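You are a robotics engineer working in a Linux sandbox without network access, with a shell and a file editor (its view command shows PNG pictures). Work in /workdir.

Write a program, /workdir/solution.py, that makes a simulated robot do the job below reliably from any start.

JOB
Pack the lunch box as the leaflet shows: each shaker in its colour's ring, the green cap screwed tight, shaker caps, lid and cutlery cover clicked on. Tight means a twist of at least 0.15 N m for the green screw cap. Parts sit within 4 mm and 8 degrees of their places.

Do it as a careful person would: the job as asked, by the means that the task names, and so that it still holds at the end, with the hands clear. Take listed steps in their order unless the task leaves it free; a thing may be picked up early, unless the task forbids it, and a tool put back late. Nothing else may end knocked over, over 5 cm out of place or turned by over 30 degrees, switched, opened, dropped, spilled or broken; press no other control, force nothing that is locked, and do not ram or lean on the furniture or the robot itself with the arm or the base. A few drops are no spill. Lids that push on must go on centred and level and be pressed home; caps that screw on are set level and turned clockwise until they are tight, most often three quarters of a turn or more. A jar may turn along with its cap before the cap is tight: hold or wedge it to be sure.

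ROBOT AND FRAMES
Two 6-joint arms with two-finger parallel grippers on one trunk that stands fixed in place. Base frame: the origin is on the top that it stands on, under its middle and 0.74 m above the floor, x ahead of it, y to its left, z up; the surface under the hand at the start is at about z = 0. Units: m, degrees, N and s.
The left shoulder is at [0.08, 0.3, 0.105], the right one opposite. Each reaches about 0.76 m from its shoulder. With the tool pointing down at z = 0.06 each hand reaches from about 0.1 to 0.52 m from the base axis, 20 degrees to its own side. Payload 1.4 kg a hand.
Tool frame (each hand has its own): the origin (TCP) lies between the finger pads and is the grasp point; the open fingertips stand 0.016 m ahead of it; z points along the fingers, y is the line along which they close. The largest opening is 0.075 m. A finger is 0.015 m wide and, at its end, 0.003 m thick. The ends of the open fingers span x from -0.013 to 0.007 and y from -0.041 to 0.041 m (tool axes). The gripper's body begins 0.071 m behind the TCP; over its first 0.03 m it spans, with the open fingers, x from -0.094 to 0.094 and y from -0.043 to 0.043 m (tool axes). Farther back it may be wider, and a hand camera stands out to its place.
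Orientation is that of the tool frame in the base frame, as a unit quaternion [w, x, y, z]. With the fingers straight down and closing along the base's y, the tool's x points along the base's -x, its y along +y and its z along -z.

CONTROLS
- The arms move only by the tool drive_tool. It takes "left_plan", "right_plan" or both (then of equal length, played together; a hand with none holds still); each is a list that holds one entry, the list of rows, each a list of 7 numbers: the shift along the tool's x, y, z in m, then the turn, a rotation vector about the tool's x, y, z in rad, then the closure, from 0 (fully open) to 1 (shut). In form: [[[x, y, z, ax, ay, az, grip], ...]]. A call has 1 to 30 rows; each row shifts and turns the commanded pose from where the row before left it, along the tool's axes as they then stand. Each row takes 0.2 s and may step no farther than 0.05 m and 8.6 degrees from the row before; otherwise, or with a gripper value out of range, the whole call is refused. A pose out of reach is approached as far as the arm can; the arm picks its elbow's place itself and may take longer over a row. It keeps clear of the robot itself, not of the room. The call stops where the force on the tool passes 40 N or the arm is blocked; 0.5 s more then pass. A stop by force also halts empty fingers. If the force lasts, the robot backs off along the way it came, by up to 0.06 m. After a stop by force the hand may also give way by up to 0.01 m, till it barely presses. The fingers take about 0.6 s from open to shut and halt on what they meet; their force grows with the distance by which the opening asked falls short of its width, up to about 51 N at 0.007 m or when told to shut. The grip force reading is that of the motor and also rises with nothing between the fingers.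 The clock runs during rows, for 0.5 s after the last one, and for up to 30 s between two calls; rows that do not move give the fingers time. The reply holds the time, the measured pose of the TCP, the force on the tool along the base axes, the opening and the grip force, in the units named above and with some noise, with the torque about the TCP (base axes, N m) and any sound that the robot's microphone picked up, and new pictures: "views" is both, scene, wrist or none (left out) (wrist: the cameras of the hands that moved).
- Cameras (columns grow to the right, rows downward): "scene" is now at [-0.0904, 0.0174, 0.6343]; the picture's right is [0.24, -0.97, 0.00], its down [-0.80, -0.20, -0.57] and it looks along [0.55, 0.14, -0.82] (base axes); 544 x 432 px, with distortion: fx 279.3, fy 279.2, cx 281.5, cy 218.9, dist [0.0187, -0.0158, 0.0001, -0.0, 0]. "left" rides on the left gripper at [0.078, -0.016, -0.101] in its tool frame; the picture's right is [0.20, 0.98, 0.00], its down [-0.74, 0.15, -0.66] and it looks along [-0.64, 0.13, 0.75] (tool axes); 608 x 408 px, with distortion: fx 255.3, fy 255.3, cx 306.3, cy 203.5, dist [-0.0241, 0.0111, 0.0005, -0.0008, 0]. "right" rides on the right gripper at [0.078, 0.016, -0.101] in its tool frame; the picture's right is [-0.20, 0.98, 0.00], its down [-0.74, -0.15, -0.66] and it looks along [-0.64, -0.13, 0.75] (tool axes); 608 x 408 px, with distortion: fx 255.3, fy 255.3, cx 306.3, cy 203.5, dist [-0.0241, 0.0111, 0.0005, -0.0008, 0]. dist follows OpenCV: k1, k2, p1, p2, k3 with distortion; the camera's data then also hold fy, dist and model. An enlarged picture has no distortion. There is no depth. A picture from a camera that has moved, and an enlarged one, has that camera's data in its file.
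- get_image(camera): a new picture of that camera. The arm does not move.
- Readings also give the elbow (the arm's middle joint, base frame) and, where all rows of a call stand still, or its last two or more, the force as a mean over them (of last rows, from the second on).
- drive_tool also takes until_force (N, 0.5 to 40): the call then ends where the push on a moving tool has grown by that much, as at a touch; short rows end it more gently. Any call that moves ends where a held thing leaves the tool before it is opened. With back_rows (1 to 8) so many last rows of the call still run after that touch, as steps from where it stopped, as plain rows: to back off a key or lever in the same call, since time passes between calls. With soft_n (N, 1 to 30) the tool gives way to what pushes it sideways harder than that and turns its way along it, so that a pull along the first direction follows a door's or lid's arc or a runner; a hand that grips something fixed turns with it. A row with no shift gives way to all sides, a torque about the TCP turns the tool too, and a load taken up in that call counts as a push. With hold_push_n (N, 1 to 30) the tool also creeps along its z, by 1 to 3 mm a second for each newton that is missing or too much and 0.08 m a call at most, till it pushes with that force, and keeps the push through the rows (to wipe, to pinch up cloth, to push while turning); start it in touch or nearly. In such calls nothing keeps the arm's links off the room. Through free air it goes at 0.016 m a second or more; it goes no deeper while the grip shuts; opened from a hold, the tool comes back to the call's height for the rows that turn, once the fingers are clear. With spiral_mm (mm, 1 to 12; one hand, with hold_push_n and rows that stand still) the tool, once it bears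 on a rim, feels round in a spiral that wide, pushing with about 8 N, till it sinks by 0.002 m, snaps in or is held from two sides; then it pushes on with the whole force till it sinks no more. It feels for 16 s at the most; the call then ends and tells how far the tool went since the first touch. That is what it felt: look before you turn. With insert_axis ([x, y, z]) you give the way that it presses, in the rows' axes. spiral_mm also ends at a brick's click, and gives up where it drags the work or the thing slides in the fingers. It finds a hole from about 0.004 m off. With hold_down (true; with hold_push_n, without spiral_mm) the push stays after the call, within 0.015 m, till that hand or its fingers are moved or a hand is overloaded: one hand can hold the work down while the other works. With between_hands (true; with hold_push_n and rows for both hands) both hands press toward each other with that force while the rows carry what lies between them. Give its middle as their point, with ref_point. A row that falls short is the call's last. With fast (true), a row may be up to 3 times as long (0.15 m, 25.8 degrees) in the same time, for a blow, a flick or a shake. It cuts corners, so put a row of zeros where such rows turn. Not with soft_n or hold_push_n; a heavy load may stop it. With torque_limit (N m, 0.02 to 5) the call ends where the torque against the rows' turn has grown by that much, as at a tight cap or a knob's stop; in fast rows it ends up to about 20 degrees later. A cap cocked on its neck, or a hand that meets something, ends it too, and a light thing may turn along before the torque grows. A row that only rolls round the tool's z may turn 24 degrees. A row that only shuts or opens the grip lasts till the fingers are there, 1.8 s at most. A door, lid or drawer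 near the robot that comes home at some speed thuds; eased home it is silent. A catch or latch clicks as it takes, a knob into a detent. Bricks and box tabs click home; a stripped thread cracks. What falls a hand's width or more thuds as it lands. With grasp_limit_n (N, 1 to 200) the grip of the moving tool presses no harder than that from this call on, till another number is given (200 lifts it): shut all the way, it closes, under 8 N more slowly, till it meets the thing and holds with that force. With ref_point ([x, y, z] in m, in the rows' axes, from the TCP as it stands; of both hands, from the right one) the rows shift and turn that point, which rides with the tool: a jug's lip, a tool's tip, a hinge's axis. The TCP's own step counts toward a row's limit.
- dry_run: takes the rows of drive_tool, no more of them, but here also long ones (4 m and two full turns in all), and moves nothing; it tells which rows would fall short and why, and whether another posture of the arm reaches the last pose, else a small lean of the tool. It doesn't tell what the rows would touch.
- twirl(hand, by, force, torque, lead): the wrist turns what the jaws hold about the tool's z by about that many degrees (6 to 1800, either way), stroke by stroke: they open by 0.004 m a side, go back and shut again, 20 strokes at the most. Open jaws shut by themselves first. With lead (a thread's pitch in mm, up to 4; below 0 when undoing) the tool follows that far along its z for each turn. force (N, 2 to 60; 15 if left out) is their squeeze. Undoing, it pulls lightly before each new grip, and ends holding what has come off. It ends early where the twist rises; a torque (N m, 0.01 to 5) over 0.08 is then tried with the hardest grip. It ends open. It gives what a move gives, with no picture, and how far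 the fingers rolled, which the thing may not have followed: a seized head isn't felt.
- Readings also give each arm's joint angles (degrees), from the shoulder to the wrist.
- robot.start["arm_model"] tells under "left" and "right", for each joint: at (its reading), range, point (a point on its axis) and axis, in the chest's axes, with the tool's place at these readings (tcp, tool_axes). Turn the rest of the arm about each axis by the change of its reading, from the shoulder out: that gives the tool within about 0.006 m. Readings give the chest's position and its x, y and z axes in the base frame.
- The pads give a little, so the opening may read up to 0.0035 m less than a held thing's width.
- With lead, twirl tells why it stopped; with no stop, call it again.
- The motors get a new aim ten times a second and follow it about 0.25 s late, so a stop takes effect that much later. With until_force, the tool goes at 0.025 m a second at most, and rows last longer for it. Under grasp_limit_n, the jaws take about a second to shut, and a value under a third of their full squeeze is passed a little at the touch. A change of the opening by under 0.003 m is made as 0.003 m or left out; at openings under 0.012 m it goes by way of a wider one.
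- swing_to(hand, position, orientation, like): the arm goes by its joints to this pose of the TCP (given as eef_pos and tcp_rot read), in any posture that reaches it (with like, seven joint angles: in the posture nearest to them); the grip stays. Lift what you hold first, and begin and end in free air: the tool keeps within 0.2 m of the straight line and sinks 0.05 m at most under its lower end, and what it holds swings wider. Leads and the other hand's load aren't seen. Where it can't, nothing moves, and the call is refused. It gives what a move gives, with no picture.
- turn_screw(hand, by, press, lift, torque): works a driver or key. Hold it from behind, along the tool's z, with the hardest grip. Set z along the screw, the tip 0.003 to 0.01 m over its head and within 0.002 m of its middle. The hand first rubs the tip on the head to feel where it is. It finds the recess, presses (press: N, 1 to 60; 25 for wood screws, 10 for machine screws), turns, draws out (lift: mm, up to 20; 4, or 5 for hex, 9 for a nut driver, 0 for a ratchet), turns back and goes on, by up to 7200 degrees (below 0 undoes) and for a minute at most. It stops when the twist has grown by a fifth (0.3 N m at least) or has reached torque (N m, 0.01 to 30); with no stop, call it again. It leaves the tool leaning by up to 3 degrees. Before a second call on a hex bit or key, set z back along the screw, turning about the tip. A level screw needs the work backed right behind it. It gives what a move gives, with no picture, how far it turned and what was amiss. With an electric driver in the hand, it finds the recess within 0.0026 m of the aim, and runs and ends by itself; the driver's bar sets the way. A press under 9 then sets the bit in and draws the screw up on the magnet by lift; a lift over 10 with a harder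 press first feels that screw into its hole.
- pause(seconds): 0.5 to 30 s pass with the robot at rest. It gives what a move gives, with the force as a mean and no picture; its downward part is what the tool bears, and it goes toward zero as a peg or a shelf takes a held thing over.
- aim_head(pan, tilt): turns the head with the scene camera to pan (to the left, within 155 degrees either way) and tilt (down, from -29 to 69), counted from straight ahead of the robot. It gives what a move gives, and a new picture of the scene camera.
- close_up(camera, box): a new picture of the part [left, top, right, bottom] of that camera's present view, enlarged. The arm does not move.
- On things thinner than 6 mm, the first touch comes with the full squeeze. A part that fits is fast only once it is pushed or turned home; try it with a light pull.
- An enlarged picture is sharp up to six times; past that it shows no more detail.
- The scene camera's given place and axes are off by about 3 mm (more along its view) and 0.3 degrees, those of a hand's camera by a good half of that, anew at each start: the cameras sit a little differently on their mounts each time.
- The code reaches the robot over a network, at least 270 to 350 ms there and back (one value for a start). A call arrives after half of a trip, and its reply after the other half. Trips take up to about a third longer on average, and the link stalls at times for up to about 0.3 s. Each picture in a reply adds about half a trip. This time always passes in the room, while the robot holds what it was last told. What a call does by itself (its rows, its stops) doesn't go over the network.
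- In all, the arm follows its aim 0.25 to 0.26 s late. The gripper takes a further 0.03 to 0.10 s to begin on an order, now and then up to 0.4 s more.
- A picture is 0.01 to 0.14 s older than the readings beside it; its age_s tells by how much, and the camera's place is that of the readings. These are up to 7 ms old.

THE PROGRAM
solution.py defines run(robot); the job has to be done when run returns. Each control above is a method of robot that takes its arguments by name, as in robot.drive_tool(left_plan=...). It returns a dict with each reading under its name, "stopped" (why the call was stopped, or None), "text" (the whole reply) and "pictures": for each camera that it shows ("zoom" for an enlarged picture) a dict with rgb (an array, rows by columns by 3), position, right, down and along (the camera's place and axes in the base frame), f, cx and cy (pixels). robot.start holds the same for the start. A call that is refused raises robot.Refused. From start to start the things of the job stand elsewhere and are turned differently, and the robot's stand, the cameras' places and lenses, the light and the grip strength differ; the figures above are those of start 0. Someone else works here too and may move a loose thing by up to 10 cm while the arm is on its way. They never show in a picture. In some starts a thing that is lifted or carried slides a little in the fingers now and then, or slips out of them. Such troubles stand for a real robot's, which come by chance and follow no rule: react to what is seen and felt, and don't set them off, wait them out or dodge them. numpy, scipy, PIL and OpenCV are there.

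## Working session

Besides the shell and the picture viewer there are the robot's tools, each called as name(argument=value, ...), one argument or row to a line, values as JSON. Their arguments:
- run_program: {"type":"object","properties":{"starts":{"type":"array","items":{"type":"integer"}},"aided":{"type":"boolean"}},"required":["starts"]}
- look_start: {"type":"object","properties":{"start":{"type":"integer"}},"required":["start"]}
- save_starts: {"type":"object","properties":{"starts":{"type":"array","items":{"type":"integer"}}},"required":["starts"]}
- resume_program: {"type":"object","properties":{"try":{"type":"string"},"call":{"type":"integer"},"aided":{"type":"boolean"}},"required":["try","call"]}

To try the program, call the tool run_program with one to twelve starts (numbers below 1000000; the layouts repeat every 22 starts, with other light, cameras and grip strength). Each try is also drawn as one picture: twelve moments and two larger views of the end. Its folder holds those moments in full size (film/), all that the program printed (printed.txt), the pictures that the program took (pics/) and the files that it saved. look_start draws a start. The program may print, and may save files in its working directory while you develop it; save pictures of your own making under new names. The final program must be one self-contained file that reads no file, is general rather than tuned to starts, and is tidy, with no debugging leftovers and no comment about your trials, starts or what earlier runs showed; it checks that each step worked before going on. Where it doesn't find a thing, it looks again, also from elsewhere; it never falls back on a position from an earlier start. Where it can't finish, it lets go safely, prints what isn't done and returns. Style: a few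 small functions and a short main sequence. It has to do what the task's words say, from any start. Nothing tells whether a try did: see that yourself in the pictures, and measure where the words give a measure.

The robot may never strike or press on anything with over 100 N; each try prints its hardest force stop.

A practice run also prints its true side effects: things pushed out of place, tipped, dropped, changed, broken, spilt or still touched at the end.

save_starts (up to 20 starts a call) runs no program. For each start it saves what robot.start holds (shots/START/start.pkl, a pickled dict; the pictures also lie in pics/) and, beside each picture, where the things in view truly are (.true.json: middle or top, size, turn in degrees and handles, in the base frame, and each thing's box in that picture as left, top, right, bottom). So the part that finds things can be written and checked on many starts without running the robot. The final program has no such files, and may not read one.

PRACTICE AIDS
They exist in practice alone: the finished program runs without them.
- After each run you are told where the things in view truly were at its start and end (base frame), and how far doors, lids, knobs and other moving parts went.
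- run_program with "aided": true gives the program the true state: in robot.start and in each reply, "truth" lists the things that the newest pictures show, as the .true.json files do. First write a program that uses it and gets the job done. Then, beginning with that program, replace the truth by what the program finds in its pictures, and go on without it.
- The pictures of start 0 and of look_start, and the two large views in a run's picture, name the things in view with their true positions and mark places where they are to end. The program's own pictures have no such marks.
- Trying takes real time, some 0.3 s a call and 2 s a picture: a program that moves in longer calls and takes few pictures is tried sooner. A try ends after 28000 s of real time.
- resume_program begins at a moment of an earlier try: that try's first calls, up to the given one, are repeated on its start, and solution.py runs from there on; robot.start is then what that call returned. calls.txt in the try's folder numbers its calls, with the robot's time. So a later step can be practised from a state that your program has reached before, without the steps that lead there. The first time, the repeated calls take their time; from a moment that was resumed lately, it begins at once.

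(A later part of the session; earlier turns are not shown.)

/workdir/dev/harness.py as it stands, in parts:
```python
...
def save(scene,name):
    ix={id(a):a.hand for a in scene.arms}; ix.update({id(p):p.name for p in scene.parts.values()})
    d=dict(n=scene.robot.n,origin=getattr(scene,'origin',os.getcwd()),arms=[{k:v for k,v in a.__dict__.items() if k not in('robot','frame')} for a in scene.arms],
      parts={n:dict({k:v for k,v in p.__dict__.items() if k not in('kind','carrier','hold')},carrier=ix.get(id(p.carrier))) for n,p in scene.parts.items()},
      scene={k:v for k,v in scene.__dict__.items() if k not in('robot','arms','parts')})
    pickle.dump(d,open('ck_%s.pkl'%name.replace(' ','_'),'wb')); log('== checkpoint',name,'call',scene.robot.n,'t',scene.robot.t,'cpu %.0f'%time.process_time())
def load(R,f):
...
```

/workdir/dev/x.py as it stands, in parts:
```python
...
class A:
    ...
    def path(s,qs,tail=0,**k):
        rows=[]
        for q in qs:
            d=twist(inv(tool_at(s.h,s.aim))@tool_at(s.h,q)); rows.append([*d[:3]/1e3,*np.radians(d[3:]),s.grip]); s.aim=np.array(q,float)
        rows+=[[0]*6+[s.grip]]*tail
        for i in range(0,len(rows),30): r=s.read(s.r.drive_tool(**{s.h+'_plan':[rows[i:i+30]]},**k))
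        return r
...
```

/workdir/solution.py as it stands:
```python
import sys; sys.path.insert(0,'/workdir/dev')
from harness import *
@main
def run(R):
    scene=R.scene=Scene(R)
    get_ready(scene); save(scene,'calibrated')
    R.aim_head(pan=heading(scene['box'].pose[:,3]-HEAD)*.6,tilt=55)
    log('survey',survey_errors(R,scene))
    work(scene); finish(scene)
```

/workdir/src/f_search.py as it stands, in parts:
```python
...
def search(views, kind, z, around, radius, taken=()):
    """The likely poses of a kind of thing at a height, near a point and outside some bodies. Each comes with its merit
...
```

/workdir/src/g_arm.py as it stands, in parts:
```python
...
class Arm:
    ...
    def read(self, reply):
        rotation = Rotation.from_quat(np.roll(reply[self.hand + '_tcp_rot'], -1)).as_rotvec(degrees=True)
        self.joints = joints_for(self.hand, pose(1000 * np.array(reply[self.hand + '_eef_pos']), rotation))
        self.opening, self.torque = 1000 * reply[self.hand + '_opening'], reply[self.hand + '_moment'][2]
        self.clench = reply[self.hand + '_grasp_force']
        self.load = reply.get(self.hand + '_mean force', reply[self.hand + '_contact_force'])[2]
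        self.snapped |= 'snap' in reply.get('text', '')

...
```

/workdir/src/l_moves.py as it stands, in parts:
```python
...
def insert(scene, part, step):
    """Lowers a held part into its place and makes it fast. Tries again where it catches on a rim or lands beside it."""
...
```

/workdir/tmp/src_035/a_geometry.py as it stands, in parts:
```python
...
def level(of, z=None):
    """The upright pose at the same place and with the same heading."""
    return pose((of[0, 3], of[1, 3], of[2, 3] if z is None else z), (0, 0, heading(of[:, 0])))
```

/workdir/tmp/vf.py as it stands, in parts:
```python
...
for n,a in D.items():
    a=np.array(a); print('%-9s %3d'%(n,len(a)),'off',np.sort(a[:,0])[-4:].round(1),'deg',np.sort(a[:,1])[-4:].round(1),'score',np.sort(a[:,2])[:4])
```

View /workdir/tmp/a.png

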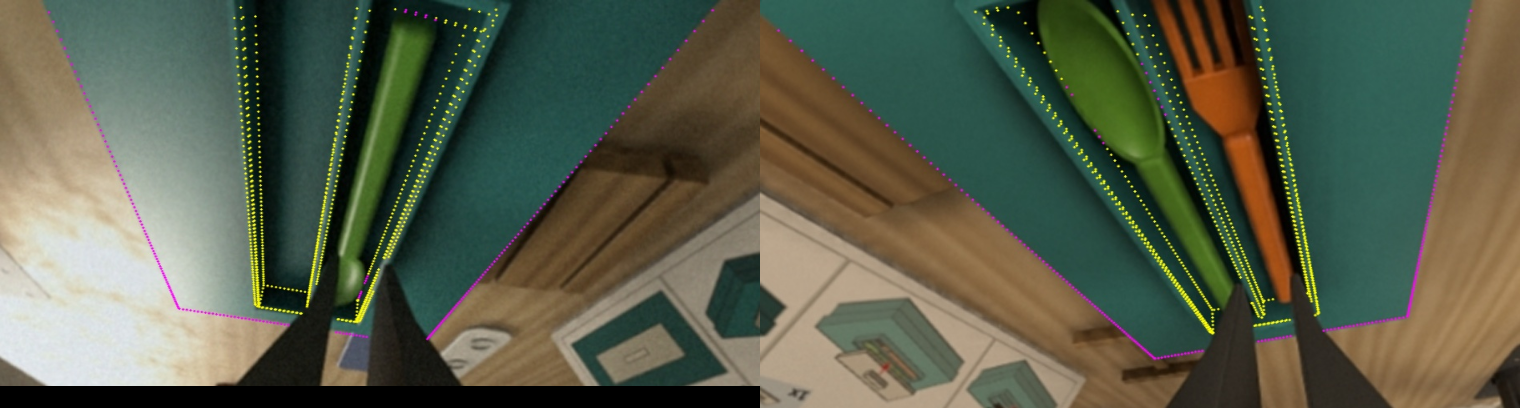

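```bash
cd /workdir; cat > tmp/cu.py <<'E'
import glob,re,sys,numpy as np
rows=[]
for r in sys.argv[1:]:
  for f in sorted(glob.glob('runs/%s_*/log.txt'%r)):
    s=open(f).read(); ins={m[0]:float(m[1].split()[0]) for m in re.findall(r'verify (spoon|fork) \S+ \d+ \[([^\]]*)\]',s.split('--- cover')[1])[:2]} if '--- cover' in s else {}
    for sec in s.split('--- ')[1:]:
        n=sec.split()[0]
        if n in('spoon','fork') and 'TRUE [' in sec:
            t=np.array(re.search(r'TRUE \[([^\]]*)\]',sec)[1].split(),float); b=re.findall(r'blur lid (\S+)\n(  side view (\S+))?',sec); p=re.findall(r"plan \w+ \S+ \('(\w)\w+', (\S+)\)",sec)
            v=re.findall(r'verify \w+ \S+ \d+ \[([^\]]*)\]',sec)
            if b and p and abs(t[3])<90: rows.append((f[14:17],n[0],t[0],abs(t[1])-13.3,float(b[0][0]),b[0][2],p[-1][0]+p[-1][1][:-2],float(v[-1].split()[0]),ins.get(n,np.nan)))
a=np.array([(r[2],r[3],r[4],r[7],r[8]) for r in rows]); print(len(a),'sd x,y',a[:,:2].std(0).round(2),'mean',a[:,:2].mean(0).round(2),'hand-true sd',(a[:,3]-a[:,0]).std().round(2),'head-true sd',np.nanstd(a[:,4]-a[:,0]).round(2),'blur',np.percentile(a[:,2],[0,25,50,75,100]))
for r in sorted(rows,key=lambda r:-abs(r[2]))[:10]: print('%s %s x %.1f y %.1f blur %.2f %s %s hand %.1f head %.1f'%r)
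E
python3 tmp/cu.py 031 033 035 037
```

```text
73 sd x,y [1.14 0.95] mean [-0.01 -0.24] hand-true sd 1.02 head-true sd 0.48 blur [1.19 1.36 1.44 1.56 2.07]
158 s x 3.2 y -1.4 blur 1.68  l24 hand -0.1 head 2.4
138 f x -2.7 y -1.1 blur 1.40  l12 hand -1.8 head -2.2
158 f x 2.7 y 1.8 blur 1.58  r24 hand 0.1 head 3.2
140 s x 2.0 y -1.3 blur 1.36  l0 hand -0.6 head 1.4
141 f x 2.0 y -0.3 blur 1.29  l0 hand 0.2 head 2.0
148 s x -2.0 y 0.7 blur 1.56  l24 hand -0.7 head -1.2
66/ s x -1.9 y 0.6 blur 1.46  l12 hand -1.1 head -1.2
164 s x -1.8 y -1.3 blur 1.35  l0 hand -1.1 head -1.9
105 s x -1.6 y -1.2 blur 1.46  l12 hand -0.7 head -1.0
165 s x -1.6 y -1.4 blur 1.37  l0 hand -0.5 head -1.6
```

```bash
cd /workdir; cat > tmp/rad.py <<'E'
import sys; sys.path.insert(0,'dev')
from lib import *
import re,collections
D=collections.defaultdict(list); num=lambda s:np.array(s.split(),float)
for r in sys.argv[1:]:
  for f in sorted(glob.glob('runs/%s_*/log.txt'%r)):
    for sec in open(f).read().split('--- ')[1:]:
        n=sec.split(' #')[0]; st=[s for s in STEPS if s.part==n][0]; ck=f[:-7]+'ck_%s.pkl'%n.replace(' ','_')
        if st.finish is rest and 'TRUE [' in sec and os.path.exists(ck) and 'stale' not in sec:
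            P=pickle.load(open(ck,'rb'))['parts']; base=P[st.base]['offset']; tool=base@P[n]['lookout']
            t=num(re.search(r'TRUE \[([^\]]*)\]',sec)[1]); 
            if st.base=='lid' and abs(t[3])>90: t[:2]*=-1
            e=t[:2]-st.offset[:2,3]; d=num(re.findall(r'down \[[^\]]*\] \[([^\]]*)\]',sec)[-1])[:2]; v=num(re.findall(r'verify .*\] \[([^\]]*)\]',sec)[-1])
            a=re.findall(r'astray \S+ \S+ \[([^\]]*)\]',sec); a=num(a[-1])[:2] if a else d*np.nan
            M=inv(level(P[n]['lookout']))[:2,:2]
            if norm(e)<6: D[n.rstrip(' 123')].append(np.r_[M@e,M@d,M@a,M@v])
for n,a in D.items():
    a=np.array(a); print('%-9s %3d'%(n,len(a)),' | '.join('%s %s±%s'%(l,np.nanmean(a[:,k:k+2],0).round(1),np.nanstd(a[:,k:k+2],0).round(1)) for l,k in(('true',0),('down',2),('astray',4),('verify',6))))
E
python3 tmp/rad.py 033 035 037 2>&1 | grep -v "Warn\|return\|var =\|^ *a="
```

```text
frittata   64 true [0.6 0.1]±[1.  1.3] | down [ 0.3 -0.2]±[0.7 0.7] | astray [-0.2  0.1]±[0.8 1.1] | verify [0.8 0.1]±[0.8 1.1]
ice pack   30 true [0.5 0.5]±[0.8 1.3] | down [ 0.5 -0. ]±[0.6 0.5] | astray [0.2 0.3]±[0.8 1.2] | verify [0.5 0.4]±[1.1 1.1]
tomato     90 true [ 0.1 -0. ]±[0.8 0.9] | down [ 0.1 -0.1]±[0.5 0.5] | astray [nan nan]±[nan nan] | verify [-0.1 -0.2]±[0.6 0.8]
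spoon      27 true [-0.1  0.4]±[1.3 0.9] | down [ 0.2 -0. ]±[0.4 0.5] | astray [nan nan]±[nan nan] | verify [-0.1  0.3]±[0.8 0.9]
fork       26 true [-0.   0.2]±[1.1 1. ] | down [-0.1 -0.1]±[0.5 0.4] | astray [nan nan]±[nan nan] | verify [-0.3 -0. ]±[1.  0.9]
```

```bash
cd /workdir; wc -l src/*; cat dev/build.py; ls runs | tail -20
```

```text
    66 src/a_geometry.py
   118 src/b_solids.py
   115 src/c_parts.py
   203 src/d_fit.py
    99 src/e_kin.py
    75 src/f_search.py
   209 src/g_arm.py
   171 src/h_scene.py
   115 src/i_route.py
   112 src/j_calibrate.py
   126 src/k_plan.py
   552 src/l_moves.py
   127 src/m_job.py
  2088 total
"""Joins src into one self-contained solution.py without the development notes."""
import glob,re,sys
parts=[]
for f in sorted(glob.glob('/workdir/src/*.py')):
    parts.append(''.join(l for l in open(f) if not re.match(r'\s*(note\(|scene\.robot\.(keep|mark)\()',l)).strip('\n'))
s='\n\n\n'.join(parts)+'\n'; compile(s,'solution.py','exec')
assert not re.search(r'note\(|robot\.(last|n\b|keep|mark)|open\(',s)
open(sys.argv[1] if len(sys.argv)>1 else '/workdir/solution.py','w').write(s); print(len(s.splitlines()),'lines')
035_start141
035_start144
035_start146
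035_start147
035_start148
035_start149
035_start150
036_start149
037_start154
037_start155
037_start156
037_start157
037_start158
037_start159
037_start160
037_start161
037_start162
037_start163
037_start164
037_start165
```

```bash
cd /workdir; cat src/m_job.py
```

```text
# ---------------------------------------------------------------- the job

# What goes where, in the leaflet's order: the part, its base, its pose on the base, and how it is made fast.
Step = namedtuple('Step', 'part base offset finish')
STEPS = [
    Step('long divider', 'box', shift(z=FLOOR), seat),
    Step('short divider', 'box', pose((0, 0, FLOOR), (0, 0, 90)), seat),
    Step('frittata 1', 'box', shift(-81.5, -ROW, FLOOR), rest),
    Step('frittata 2', 'box', shift(-30.5, -ROW, FLOOR), rest),
    Step('ice pack', 'box', shift(-55.75, ROW, FLOOR), rest),
    *(Step(f'tomato {k + 1}', 'box', shift(x, -ROW, FLOOR), rest) for k, x in enumerate(SEATS_X)),
    Step('pepper shaker', 'box', shift(PEPPER_X, ROW, FLOOR), seat),
    Step('salt shaker', 'box', shift(SALT_X, ROW, FLOOR), seat),
    Step('pot', 'box', shift(POT_X, ROW, FLOOR), seat),
    Step('black cap', 'pepper shaker', shift(z=36), click),
    Step('white cap', 'salt shaker', shift(z=36), click),
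    Step('green cap', 'pot', shift(z=34), screw),
    Step('lid', 'box', shift(z=34), click),
    Step('spoon', 'lid', shift(0, 13.3, 25), rest),
    Step('fork', 'lid', shift(0, -13.3, 25), rest),
    Step('cover', 'lid', shift(z=32.5), click),
]


def get_ready(scene):
    """Finds the things, and measures the arms' errors on them."""
    survey(scene, scene.parts.values(), [PARKED])
    scene.stake_out()
    scene['box'].period = 180
    for arm in scene.arms:
        calibrate(scene, arm)
    with suppress(Trouble):
        seek(scene, scene.loose())


def inspect(scene, base):
    """Looks from the head whether what lies loose in a base is still in its place, and closer where it seems not to be."""
    for arm in scene.arms:
        stow(scene, arm, PARKED)
    view, = head_view(scene, heading(base.pose[:, 3] - HEAD), lambda whole: [whole.crop(base.hem)])
    before, base.doubt = base.pose, 5
    moved = locate(scene, base, view) > 15
    doubtful = [step for step in STEPS if step.base == base.name and step.finish is rest and measure(scene, step, [view])[1]]
    base.put(base.pose if moved else before)
    base.doubt = 7 if moved else 2
    for step in doubtful:
        verify(scene, step)


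def bring(scene, step):
    """Gets a part into a hand that can take it to its place, by way of the table if it needs another hold."""
    part, base = scene[step.part], scene[step.base]
    for _ in range(5):
        hold, spot = plan(scene, part, base.pose @ step.offset)
        if hold is None or part.kind is COVER and part.failures and stretch(hold.arm, part.pose[:, 3], 0, 480):
            draw_near(scene, part)
            continue
        if part.kind in (LID, COVER) and spot is None:  # In the hand it will hide most of its base.
            locate(scene, base, look_at(scene, hold.arm, base, poise(scene, part, base.pose @ step.offset, hold)[1]))
        fetch(scene, part, hold)
        if spot is None:
            return
        set_down(scene, part, spot)
    raise Trouble(f'the {part.name} needs too many holds')


def pack(scene, step):
    """Takes one part to its place."""
    part, base = scene[step.part], scene[step.base]
    if part.carrier not in scene.arms:
        if part.kind in (LID, COVER):
            inspect(scene, base)
        elif base.kind is BOX:
            make_room(scene, np.array([each.offset[:3, 3] for each in STEPS if each.base == 'box' and each.part not in scene.done]))
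        bring(scene, step)
    insert(scene, part, step)
    let_go(scene, part, base)
    part.put(part.like(base.pose @ step.offset), base)
    scene.done.add(part.name)
    if part.kind is LID:
        part.put(base.pose @ step.offset)
        base.put(base.pose, part)
    elif step.finish in (rest, seat):
        part.lookout = inv(base.pose) @ part.hold.arm.tool(part.hold.arm.goal)
        verify(scene, step)


def work(scene):
    """Does the steps in their order, each again after trouble, till all are done or one has failed too often."""
    troubles = []
    while (step := next((step for step in STEPS if step.part not in scene.done), None)) and troubles.count(step.part) < 10:
        note('---', step.part, '#', scene.robot.n)
        for arm in scene.arms:
            arm.aim = None
        try:
            free_hands(scene, scene[step.part].kind.thin and scene[step.part])
            seek(scene, [scene[step.base].root, scene[step.part]])
            pack(scene, step)
            scene.robot.mark(scene, step)
        except Exception as trouble:
            note(*[] if isinstance(trouble, Trouble) else [__import__('traceback').format_exc()])
            print('Trouble:', trouble)
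            troubles.append(step.part)


def finish(scene):
    """Empties the hands, takes them clear, and tells what is left."""
    for _ in range(3):
        try:
            free_hands(scene)
            for arm in scene.arms:
                stow(scene, arm)
            break
        except Exception as trouble:
            print('Trouble:', trouble)
    left = [step.part for step in STEPS if step.part not in scene.done]
    print('Not done: ' + ', '.join(left) if left else 'The lunch box is packed.')


def run(robot):
    scene = Scene(robot)
    try:
        get_ready(scene)
        work(scene)
    except Exception as trouble:
        print('Trouble:', trouble)
    finish(scene)
```

```bash
cd /workdir; sed -n 1,330p src/l_moves.py
```

```text
# ---------------------------------------------------------------- keeping track of things

def refit(scene, part, view, loose, span, pivot=None):
    """Fits a part to a picture; the box together with its dividers."""
    riders = [other for other in scene.parts.values() if other.carrier is part and other.kind.thin]
    solids = part.kind.solids + [Solid('white', carried(rider.offset, rider.kind.solids[0].points)) for rider in riders]
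    return Fit([view], solids, part.pose, loose, span, scene.bodies(part, *riders), pivot, 1500 if part.kind.radius > 70 else 500)


def freedom(part, sideways):
    """How far a part that lies by itself may be from where it is thought to be."""
    if part.fallen:
        return 4, sideways, sideways, 8, 2, 0
    height = 10 if part.adrift else 2.5 if part.kind.soft else 1.2
    tilt = 0 if part.kind is TOMATO else 4 if part.adrift or part.kind is FRITTATA else 0.3 if part.kind.period else 0
    return sideways, sideways, height, tilt, tilt, 3 if part.kind.period else 0


def locate(scene, part, view):
    """Finds a part in a picture, where it was or else round about, and first what it rides on. Gives how far it was off."""
    expected, root, last = part.pose, part.root, part.root.pose
    fit = refit(scene, root, view, freedom(root, 2 * root.doubt), max(2 + 2 * root.doubt, 10 if root.kind in (BOX, LID) else 6))
    if fit.score < 0.7:  # In an unusual posture the arm misjudges its height.
        wide = refit(scene, root, view, np.maximum(freedom(root, 7), (0, 0, 6, 0, 0, 0)), 12)
        note('  wide', root.name, round(fit.score, 2), round(wide.score, 2), twist(inv(root.pose) @ wide.pose).round(1))
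        fit = wide if wide.score > fit.score + 0.12 else fit
    if fit.score < (0.85 if root.adrift else 0.65) and (at := pick_out(scene, root, [view], 0, root.pose[:2, 3], 140)) is not None:
        note('  search', root.name, round(fit.score, 2), fit.count, twist(inv(root.pose) @ at).round(1))
        root.put(at)
        fit = max(fit, refit(scene, root, view, freedom(root, 3), 4), key=lambda each: each.score)
    if fit.score < (0.48 if apart(fit.pose, last) < 8 else 0.62) or fit.count < 25:
        note('  lost', root.name, round(fit.score, 2), fit.count)
        root.put(last)
        root.ghosts.append(last)
        root.lose()
        raise Trouble(f'the {root.name} is not where it was')
    root.put(fit.pose)
    root.doubt = 1.5
    note('  locate', root.name, round(fit.score, 2), fit.count, twist(inv(expected) @ part.pose).round(1))
    if part is not root:
        part.put(refit(scene, part, view, (0.5, 0.5, 0.3, 0, 0, 0), 2).pose, part.carrier)
    return norm((part.pose - expected)[:3, 3])


def keep_up(scene, view):
    """Follows the loose things in a picture that someone has moved."""
    for part in scene.loose():
        if part.known and not part.kind.thin and in_sight(view, part, 300):
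            fit = refit(scene, part, view, freedom(part, 2 * part.doubt), 2 + 2 * part.doubt)
            if fit.score < 0.35 and fit.count > 25 and (at := pick_out(scene, part, [view], SURE, part.pose[:2, 3], 120)) is not None:
                note('  moved', part.name, round(fit.score, 2), twist(inv(part.pose) @ at).round(1))
                part.put(at)
                part.doubt = 3


def check_hold(scene, part):
    """Finds how a part lies in the fingers. Gives whether the picture bears that out."""
    arm, kind = part.carrier, part.kind
    view = arm.look(part.hem if kind.radius < 70 else None)
    tilts = (1, 2, 1) if kind.height > 20 or kind.period else (0, 0, 0)
    loose = (2.5, 0.8, 0, 0, 0, 0) if kind is TOMATO else (2.5, 0.8, 2.5, *tilts)
    fit = refit(scene, part, view, loose, 5, arm.pose)
    if fit.score < 0.7:
        wide = refit(scene, part, view, np.multiply(loose, (3, 1, 3, 1, 4, 1)), 12, arm.pose)
        fit = wide if wide.score > max(fit.score + 0.2, 0.65) else fit
    if not kind.period and not kind.soft and norm(fit.pose[:3, 3] - view.eye) < norm(part.pose[:3, 3] - view.eye) - 1:
        fit = refit(scene, part, view, (2.5, 0.8, 0.3, *tilts), 5, arm.pose @ turn(y=-38))  # Nothing slides toward the camera.
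    scene.robot.keep(view, part, fit)
    note('  in hand', part.name, round(fit.score, 2), fit.count, twist(inv(arm.pose) @ fit.pose @ inv(part.offset)).round(1))
    if fit.score > 0.45:
        part.put(fit.pose, arm)
    return fit.score > 0.45 or kind is TOMATO


def sight_along(scene, part):
    """Finds a held divider by its top edge and near end. Gives whether its line is as it was, as it isn't after a slide."""
    arm, before = part.carrier, part.pose
    corner = np.array([-part.kind.half, 0, part.kind.height])
    view = arm.look(carried(before, corner + [(x, 0, z) for x in (-12, 45) for z in (0, -36)]))
    for loose, span in (((0, 1, 0, 0.3, 0, 0.5), 4), ((6, 0, 0, 0, 0, 0), 12), ((1, 0.5, 0, 0.3, 0, 0.5), 3)):
        fit = refit(scene, part, view, loose, span, before @ shift(*part.hold.grasp[:3, 3]))
        part.put(fit.pose, arm)
    along, aside, _ = carried(inv(before) @ fit.pose, corner) - corner
    scene.robot.keep(view, part, fit, before)
    note('  along', part.name, round(fit.score, 2), fit.count, round(along, 2), round(aside, 2), twist(inv(before) @ fit.pose).round(1))
    return fit.score > 0.6 and abs(aside) < 0.5


def blur(scene, arm, part, tool):
    """How loosely a picture taken with the tool at this pose would pin a part down."""
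    view, held = copy(arm.frame), held_by(scene, arm)
    view.pose = tool @ arm.mount
    view.screens = hand_bodies(tool, arm.opening) + ([(held.kind.solids, tool @ held.offset)] if held else [])
    outline = Outline(view, part.kind.solids[:1], part.pose, most=150)
    if outline.coloured.sum() < 15:
        return np.inf
    slope = outline.misses(part.pose)[1][outline.coloured]
    doubt = np.diag(inv(slope.T @ slope * min(20 / len(slope), 0.5) + np.diag([0.1, 0.1, 1, 5, 5, 1])))
    return np.sqrt(doubt[0] + doubt[1] + doubt[5] * np.radians(part.kind.radius) ** 2 * bool(part.kind.period))


def look_at(scene, arm, part, above, onward=SINK):
    """A picture of a part from a pose over it, or from the best pose near by if that one shows it badly."""
    best, middle = (blur(scene, arm, part, above) if ease(scene, arm, above, arm.gape) > 0 else np.inf, above), level(above)
    note('  blur', part.name, round(best[0], 2))
    if best[0] > (1 if part.kind.thin else 1.7):
        attitudes = [inv(middle) @ above] + [turn(x=180)] * (not held_by(scene, arm))
        tools = [middle @ turn(z=spin) @ shift(*aside) @ attitude for attitude in attitudes for spin in (0, 40, -40, 80, -80)
                 for aside in product((0, -50, 60, 150), (0, 70, -70, 150, -150), (15, 70))]
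        gaps = room(scene, tools, *outfit(scene, arm), held_by(scene, arm))
        options = [(blur(scene, arm, part, tool) + norm(twist(inv(above) @ tool)) / 500, tool)
                   for tool, gap in zip(tools, gaps) if gap > 10 and ease(scene, arm, tool, arm.gape) > 3]
        best = min([best, *options], key=lambda option: option[0])
        note('  side view', round(best[0], 2), twist(inv(middle) @ best[1] @ inv(above) @ middle).round())
    travel(scene, arm, best[1], onward=onward)
    view = arm.look()
    keep_up(scene, view)
    return view


def seek(scene, parts):
    """Finds those of some parts that are missing: from the head, with the arms in two postures, then from the hands.
    A find that isn't clear counts only when there is no better one."""
    def missing():
        return [part for part in parts if not part.known]

    views = survey(scene, missing(), [PARKED, TUCKED]) if missing() else []
    for arm in scene.arms:
        for tool in viewpoints(scene, arm, [part for part in scene.parts.values() if part.known], 10) if missing() else ():
            if missing():
                with suppress(Trouble):
                    travel(scene, arm, tool)
                views.append(arm.look())
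                find(scene, parts, views[-1:], SURE, views[-1].eye[:2], 400)
    find(scene, parts, views, -0.1)
    if missing():
        raise Trouble('not found: ' + ', '.join(part.name for part in missing()))


# ---------------------------------------------------------------- picking up and putting down

def poise(scene, part, at, hold):
    """The tool's pose for a hold on a part at a pose, and the pose clear above that."""
    cost, tool = stance(scene, part, at, hold)
    if cost > 130:
        raise Trouble(f'the {hold.arm.hand} hand cannot get there with the {part.name}')
    return tool, shift(z=headroom(scene, part, at)) @ tool


def widest(scene, part, hold, tool):
    """The opening that leaves the fingers most play between a part and what is round it."""
    def play(opening):
        gap = room(scene, [tool, shift(z=12) @ tool], *hand_points(hold.arm.hand, opening), part).min()
        return min(gap + 2.5, (opening - hold.width) / 2) + 0.03 * opening

    return max(np.minimum(hold.gape + np.arange(0, 13, 2), WIDEST), key=play)


def approach(scene, part, hold):
    """Brings the open hand over a part, following it if it has been moved. Gives the tool's pose for the grip."""
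    arm, off = hold.arm, np.inf
    for _ in range(6):
        tool, above = poise(scene, part, part.steady, hold)
        if off > 15:
            arm.closure = 1 - min(hold.gape + 25, WIDEST) / WIDEST
            off = locate(scene, part, look_at(scene, arm, part, above))
            continue
        arm.closure = 1 - widest(scene, part, hold, tool) / WIDEST
        travel(scene, arm, above, 1.5)
        if part.kind.thin or blur(scene, arm, part, arm.pose) > 3:
            return tool
        before = part.steady
        off = locate(scene, part, arm.look(part.hem if part.kind.radius < 70 else None))
        if off < 3:
            return part.steady @ inv(before) @ tool
    raise Trouble(f'the {part.name} does not keep its place')


def has(hold):
    """Whether the fingers feel something that fits a hold."""
    return hold.arm.clench > 0.7 and hold.arm.opening > max(hold.width - 4.5, 1.2)


def attach(scene, part, hold, tool):
    """Counts a part as held, by fingers that were to close at the pose `tool`."""
    miss = inv(hold.arm.pose) @ tool
    part.carrier, part.offset, part.hold, part.adrift = hold.arm, shift(miss[0, 3], 0, miss[2, 3]) @ inv(hold.grasp), hold, False
    if part.kind.thin:
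        sight_along(scene, part)


def clasp(part, hold):
    """Shuts the fingers on a part. On a soft one they go only just past its width, and farther if they feel too little."""
    if not part.kind.soft:
        return hold.arm.grip(0, part.kind.force)
    for depth in (0.7, 1.0, 1.3, 1.6):
        hold.arm.grip(hold.width - depth, part.kind.force)
        note('  clasp', depth, round(hold.arm.opening, 1), hold.arm.clench)
        if hold.arm.clench > 1.7:
            return
        hold.arm.grip(hold.gape, part.kind.force)


def take(scene, part, hold):
    """Takes hold of a part where it lies."""
    arm = hold.arm
    part.failures.append((arm.hand, hold.tilt))
    tool = approach(scene, part, hold)
    down = arm.settle(tool, part.kind.soft) < 4.5
    if down:
        arm.relax()
        clasp(part, hold)
    note('  grasp', part.name, twist(inv(tool) @ arm.pose).round(1), 'opening', round(arm.opening, 1), hold.width, arm.clench)
    if not down or not has(hold) or arm.opening > hold.width + (4 if part.kind is FRITTATA else 2.5) + abs(hold.sway) / 2:
        arm.relax()
        arm.grip(max(hold.gape + 4, arm.opening))
        arm.slide(shift(z=headroom(scene, part, part.pose)) @ tool)
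        raise Trouble(f'the fingers missed the {part.name}')
    part.failures.pop()
    part.origin = part.pose if part.fallen else level(part.pose)
    attach(scene, part, hold, tool)


def fetch(scene, part, hold):
    """Picks a part up and lifts it clear."""
    take(scene, part, hold)
    hold.arm.slide(shift(z=headroom(scene, part, part.pose)) @ hold.arm.tool(hold.arm.goal))
    if not has(hold):
        raise Trouble(f'the {part.name} has slipped out')


def let_go(scene, part, carrier=None):
    """Opens the fingers a little and draws them up."""
    arm = part.carrier
    arm.relax()
    part.put(part.pose, carrier)
    arm.grip(part.hold.gape, part.kind.force)
    arm.slide(shift(z=headroom(scene, part, part.pose)) @ arm.tool(arm.goal))


def set_down(scene, part, spot):
    """Puts a held part down."""
    arm = part.carrier
    tool, above = poise(scene, part, spot, part.hold)
    travel(scene, arm, above, 0.8 if part.kind.thin else np.inf)
    if not part.hold.sway and not part.kind.thin:
        check_hold(scene, part)
    tool = tool @ inv(part.hold.grasp) @ inv(part.offset)
    arm.settle(tool, part.kind.soft)
    let_go(scene, part)
    part.put(spot if part.fallen else level(part.pose, spot[2, 3]))
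    part.doubt = 3


def regrip(scene, part):
    """Stands a divider that has slid in the fingers on the table, which sets it level, and takes it anew."""
    arm, hold = part.carrier, part.hold
    spots = sorted(free_spots(scene, part), key=lambda spot: stretch(arm, spot[:3, 3], 250, 370) + 0.1 * apart(spot, part.pose))
    if not spots:
        raise Trouble(f'there is no room to take the {part.name} anew')
    tool, above = poise(scene, part, min(spots[:40], key=lambda spot: stance(scene, part, spot, hold)[0]), hold)
    note('  regrip', twist(tool @ inv(hold.grasp)).round())
    arm.slide(shift(z=35) @ arm.tool(arm.goal))
    travel(scene, arm, shift(z=85) @ tool)
    arm.slide(shift(z=-3) @ tool, 4)
    arm.relax()
    arm.grip(13)
    arm.settle(tool)
    arm.grip(0, part.kind.force)
    if not has(hold):
        raise Trouble(f'the {part.name} has fallen over')
    attach(scene, part, hold, tool)
    arm.slide(above)


def free_hands(scene, but=None):
    """After trouble: puts back what a hand still holds, and gives up as lost what it doesn't hold any more."""
    for arm in scene.arms:
        if part := held_by(scene, arm):
            arm.relax()
            if not has(part.hold):
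                part.lose(0)
                arm.grip(WIDEST)
            elif part is not but:
                set_down(scene, part, part.origin)


def draw_near(scene, part):
    """Draws a part that no hand can take toward the nearer arm, with the shut fingertips pressing on a corner of its top."""
    arm = min(scene.arms, key=lambda each: norm(part.pose[:3, 3] - foot(each.hand)))
    top, options = part.kind.solids[0].points.max(0), []
    for corner in carried(part.pose, [np.maximum(top - (14, 12, 0), 0) * (i, j, 1) for i in (-1, 1) for j in (-1, 1)]):
        outward = heading(corner - foot(arm.hand))
        for tilt, roll, veer, far in product((25, 35, 45, 52, 58), (0, 90, -90), (0, 20, -20, 40, -40), (110, 75, 45)):
            tool = pose(corner, (0, 0, outward)) @ turn(y=-tilt) @ DOWN @ pose((0, 0, -16), (0, 0, roll))
            pull = turn(z=outward + veer) @ shift(x=-far) @ turn(z=-outward - veer)
            tools = [shift(z=35) @ tool, shift(z=-4) @ tool, pull @ tool]
            if min(ease(scene, arm, each, 0) for each in tools) > 2:
                gap = min(room(scene, tools, *hand_points(arm.hand, 0), part).min(),
                          room(scene, [pull @ part.pose @ shift(z=3)], part.kind.hem * (1, 1, 0), np.full(len(part.kind.hem), 2), part)[0])
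                options += [(tilt / 10 + abs(veer) / 20 - far / 15 + 2 * max(8 - gap, 0), tools[0], pull)] * bool(gap > 1)
    if not options or part.kind.thin or part.kind.height > part.kind.radius:
        part.ghosts += [part.pose] if part.doubt > 5 else []
        part.lose()
        raise Trouble(f'no hand can get at the {part.name}')
    _, above, pull = min(options, key=lambda option: option[0])
    before = level(part.pose)
    note('draw', _, arm.solve(above).round(), above[:3, 3].round(), pull[:2, 3].round())
    if locate(scene, part, look_at(scene, arm, part, above)) < 15:
        above = level(part.pose) @ inv(before) @ above
        arm.grip(0, 50)
        travel(scene, arm, above, 3)
        arm.slide(shift(z=-35) @ above, 4)
        arm.press(6)
        arm.slide(pull @ arm.tool(arm.goal), 6)
        arm.relax()
        arm.slide(shift(z=40) @ arm.tool(arm.goal))
        part.put(pull @ part.pose)
        part.failures.clear()
        locate(scene, part, look_at(scene, arm, part, arm.tool(arm.goal)))


def shove_plan(scene, cost):
    """A hold on the box and a pose to slide it to by that hold, where it costs clearly less than now; or None."""
    box = scene['box']
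    inside = [part for part in scene.parts.values() if part.root is box]
    start, takes = level(box.pose, 0), rated(scene, box, level(box.pose, 0), holds(scene, box))
    moves = np.array(list(product(range(-108, 109, 12), range(-108, 109, 12), range(-100, 101, 10))))
    moves = moves[norm(moves[:, :2], axis=1) < 115]
    costs = cost(np.array([start @ pose((x, y, 0), (0, 0, angle)) for x, y, angle in moves])) + 0.1 * norm(moves, axis=1)
```

```bash
cd /workdir; sed -n 330,800p src/l_moves.py
```

```text
    costs = cost(np.array([start @ pose((x, y, 0), (0, 0, angle)) for x, y, angle in moves])) + 0.1 * norm(moves, axis=1)
    rim = np.concatenate([np.c_[BOX.solids[0].rim(80)[0], np.full(80, z)] for z in (5, 16)])
    least = min(room(scene, [start], rim, np.zeros(len(rim)), *inside)[0], 8) - 1
    for x, y, angle in moves[np.argsort(costs)[:(costs < 0.7 * cost(start[None])[0]).sum()]]:
        way = np.array([start @ pose((share * x, share * y, 0), (0, 0, share * angle)) for share in np.linspace(1, 0, 9)])
        if all(room(scene, part, rim, np.zeros(len(rim)), *inside).min() > gap for part, gap in ((way[:1], 12), (way, least))):
            for _, hold in takes[:8]:
                tools = way @ hold.grasp
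                if min(ease(scene, hold.arm, tool, hold.gape) for tool in [shift(z=35) @ tools[0], *tools]) > 2 and \
                        room(scene, tools, *hand_points(hold.arm.hand, hold.gape), *inside).min() > 5:
                    return hold, way[0]


def make_room(scene, places):
    """Slides the box by its wall, if places in it lie too near an arm's foot or too far from both."""
    box = scene['box']

    def awkward(poses):
        points = places @ poses[:, :3, :3].transpose(0, 2, 1) + poses[:, None, :3, 3]
        return np.min([stretch(arm, points, 190, 400) for arm in scene.arms], 0).max(1)

    if awkward(box.pose[None])[0] > 28 and (found := shove_plan(scene, awkward)):
        (hold, end), start = found, box.pose
        note('room', twist(inv(start) @ end).round(), awkward(np.array([start, end])).round(), hold.arm.hand, hold.tilt)
        take(scene, box, hold)
        try:
            if apart(box.pose, start) < 10:
                way = twist(inv(level(box.pose)) @ level(end, box.pose[2, 3] + 0.5))
                hold.arm.follow([hold.arm.solve(level(box.pose) @ pose(share * way[:3], share * way[3:]) @ inv(box.offset))
                                 for share in np.linspace(0, 1, 40)[1:]])
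        finally:
            let_go(scene, box)
        box.put(level(box.pose, 0))
        box.doubt = 3


# ---------------------------------------------------------------- fitting parts

UNGUIDED = (FRITTATA, ICE_PACK)  # No ring, seat or groove leads these to their places.


def slant(part, target):
    """The direction in which a part goes in at first."""
    return target[:3, :3] @ (-6.6 * part.kind.thin, 0, -10)


def aim_at(scene, part, step):
    """Carries a part over its place and measures both. Gives the part's target, turned as suits the hand."""
    arm, base = part.carrier, scene[step.base]
    for _ in range(4):
        tool, above = poise(scene, part, base.pose @ step.offset, part.hold)
        offset = inv(base.pose) @ tool @ inv(part.hold.grasp)
        view = look_at(scene, arm, base.root, above, slant(part, base.pose @ offset))
        if not has(part.hold) or not part.kind.thin and not check_hold(scene, part):
            raise Trouble(f'the {part.name} has slipped in the fingers')
        before = base.pose
        off = locate(scene, base, view)
        if part.kind in (LID, COVER) and off < 5:
            base.put(before)
        if off < 15:
            if not part.kind.thin or sight_along(scene, part):
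                return base.pose @ offset
            regrip(scene, part)
    raise Trouble(f'the {part.name} cannot be lined up with the {base.name}')


def proud(part, target):
    """How high a held part stands above its target."""
    return part.pose[2, 3] - target[2, 3]


def rest(scene, part, target):
    """Whether a part is down, or the fingertips are if they stand out beneath it."""
    return proud(part, target) + min(carried(inv(part.offset), PAD)[:, 2].min(), 0) < 4.5


def seat(scene, part, target):
    """Presses a part into its slots or its ring. On the ring's rim it feels for the way in."""
    arm = part.carrier
    if proud(part, target) > 4 and not part.kind.thin:
        arm.feel()
        note('  felt', twist(inv(target) @ part.pose).round(1))
        check_hold(scene, part)
    for force in (6, 12):
        if proud(part, target) > 1:
            arm.press(force)
    return proud(part, target) < 4 and lean(part.pose) < 8


def push_home(part, target):
    """Presses a part harder and harder, unless it stands on a rim. Gives whether it has snapped."""
    arm = part.carrier
    with suppress(Trouble):
        for force in (8, 14, 20, 26, 31, 36, 42):
            if arm.snapped or not -12 < proud(part, target) < (12 if force == 8 else 4.5):
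                break
            arm.press(force)
            note('  press', force, twist(inv(target) @ part.pose).round(1), arm.load)
    return arm.snapped


def click(scene, part, target):
    """Presses a part on till it snaps. If it doesn't, the hand feels for the way in and presses again."""
    if not push_home(part, target):
        part.carrier.relax()
        if proud(part, target) < 12:
            part.carrier.feel()
            note('  felt', twist(inv(target) @ part.pose).round(1))
    return push_home(part, target)


def stroke(part, target, grasp, force):
    """Turns a held cap once under a push, and takes a new grip for the next turn. Gives the torque that it took."""
    arm, torque = part.carrier, 0
    with suppress(Trouble):
        arm.press(force)
        arm.slide(target @ turn(z=-STROKE) @ grasp, 4)
        torque = arm.torque
        note('  turn', force, arm.torque, round(twist(arm.pose @ inv(arm.tool(arm.goal)))[5], 2), twist(inv(target) @ part.pose).round(1), arm.robot.last[arm.hand + '_contact_force'])
    return torque


def screw(scene, part, target):
    """Screws a cap on in short strokes, pressing so that its pot stays put, till the wrist feels that it is tight."""
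    arm, torques = part.carrier, [0, 0]
    arm.press(5)
    if proud(part, target) > 8:
        return False
    grasp = shift(z=1.5) @ inv(level(part.pose)) @ arm.pose
    for count in range(18):
        torques.append(stroke(part, target, grasp, 26 if torques[-1] > 0.12 or count > 11 else 14))
        if min(torques[-2:]) > 0.13 and torques[-1] > 0.28 or min(torques[-4:]) > 0.16:
            return True
        arm.relax()
        arm.grip(part.hold.width + 7)
        arm.slide(target @ turn(z=STROKE) @ grasp, 8)
        arm.grip(0, part.kind.force)
    return False


def lower(part, tools):
    """Takes the tool that holds a part through some poses and toward the last. Gives whether it wasn't held up on the way."""
    arm = part.carrier
    for tool in tools[:-1]:
        arm.slide(tool, 3)
        note('    at', twist(inv(tool) @ arm.pose).round(1))
        if arm.pose[2, 3] > tool[2, 3] + 9:
            return False
    arm.settle(tools[-1], part.kind.soft)
    return True


def astray(scene, step):
    """How far a picture shows a part that is down but still held to lie beside its place, if nothing guides it there."""
    part, base = scene[step.part], scene[step.base]
    if part.kind in UNGUIDED:
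        view = part.carrier.look()
        box = refit(scene, base, view, freedom(base, 2), 9)
        place = box.pose @ step.offset
        fit = Fit([view], part.kind.solids, shift(z=0.3 - proud(part, place)) @ part.pose, (2, 2, 0.6, 1.5, 1.5, 2), 6, scene.bodies(part))
        note('  astray', round(box.score, 2), round(fit.score, 2), twist(inv(place) @ fit.pose)[:3].round(1), twist(inv(base.pose) @ box.pose).round(1))
        if min(box.score, fit.score) > 0.6:
            return (fit.pose - place)[:2, 3]
    return np.zeros(2)


def insert(scene, part, step):
    """Lowers a held part into its place and makes it fast. Tries again where it catches on a rim or lands beside it."""
    arm, trim = part.carrier, np.zeros(2)
    for attempt, nudge in enumerate((0, 0, 1.4, -1.4)):
        target = shift(*trim) @ aim_at(scene, part, step) @ shift(y=nudge * part.kind.thin)
        tools = [target @ offset @ inv(part.offset) for offset in (*way_in(part.kind), shift())]
        above = shift(z=max(target[2, 3] + headroom(scene, part, target) - (tools[0] @ part.offset)[2, 3], 0)) @ tools[0]
        travel(scene, arm, above, 0.8, slant(part, target))
        arm.snapped = False
        if lower(part, tools) and step.finish(scene, part, target):
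            note('  down', twist(inv(target) @ part.pose).round(1), twist(inv(scene[step.base].pose @ step.offset) @ part.pose)[:3].round(1))
            off = astray(scene, step)
            if norm(off) < (2.1, 2.6, np.inf, np.inf)[attempt]:
                return
            trim = 0.8 * (trim + (part.pose - target)[:2, 3] - off)
        note('  caught', twist(inv(target) @ part.pose).round(1))
        arm.relax()
        arm.slide(above)
        scene[step.base].root.doubt = 4
        if part.kind.thin:
            regrip(scene, part)
    part.failures.append((arm.hand, part.hold.tilt))
    raise Trouble(f'the {part.name} does not go into its place')


def measure(scene, step, views):
    """Where the clearest of some pictures shows a part that has been put in, and whether that is off its place."""
    part, base = scene[step.part], scene[step.base]
    tilt = 0 if part.kind is TOMATO else 2
    at, score = part.pose, None
    for view in views:
        guess = at if score and score > 0.6 else part.pose
        fit = Fit([view], part.kind.solids, guess, (2.5, 2.5, 1, tilt, tilt, 4 if part.kind.period else 0), 8, scene.bodies(part))
        if fit.count >= 25 and (score is None or fit.score > score - 0.05):
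            at, score = fit.pose, fit.score
    place = part.like(base.pose @ step.offset)
    at = shift(z=max(place[2, 3] - at[2, 3], 0)) @ at
    off = twist(inv(place) @ at)
    note('  verify', part.name, score and round(score, 2), fit.count, off.round(1), twist(inv(base.pose @ step.offset) @ at)[:2].round(1))
    return at, score is not None and (score < 0.35 or norm(off[:3]) > (3.1 if part.kind in UNGUIDED else 4.6) or norm(off[3:]) > 6.5)


def verify(scene, step):
    """Looks at a part with the hand that put it in, and counts it as loose again if it isn't in its place."""
    part, base = scene[step.part], scene[step.base]
    view = look_at(scene, part.hold.arm, part, base.pose @ part.lookout)
    locate(scene, base, view)
    at, amiss = measure(scene, step, [view])
    if amiss:
        at, amiss = measure(scene, step, [view, part.hold.arm.look(part.hem)])
    if amiss:
        scene.done.discard(part.name)
        part.put(at)
        part.adrift, part.doubt = proud(part, base.pose @ step.offset) > 2.5 or lean(at) > 3, 4
        raise Trouble(f'the {part.name} does not sit right')
    if step.finish is rest:
        part.put(level(at), base)
```

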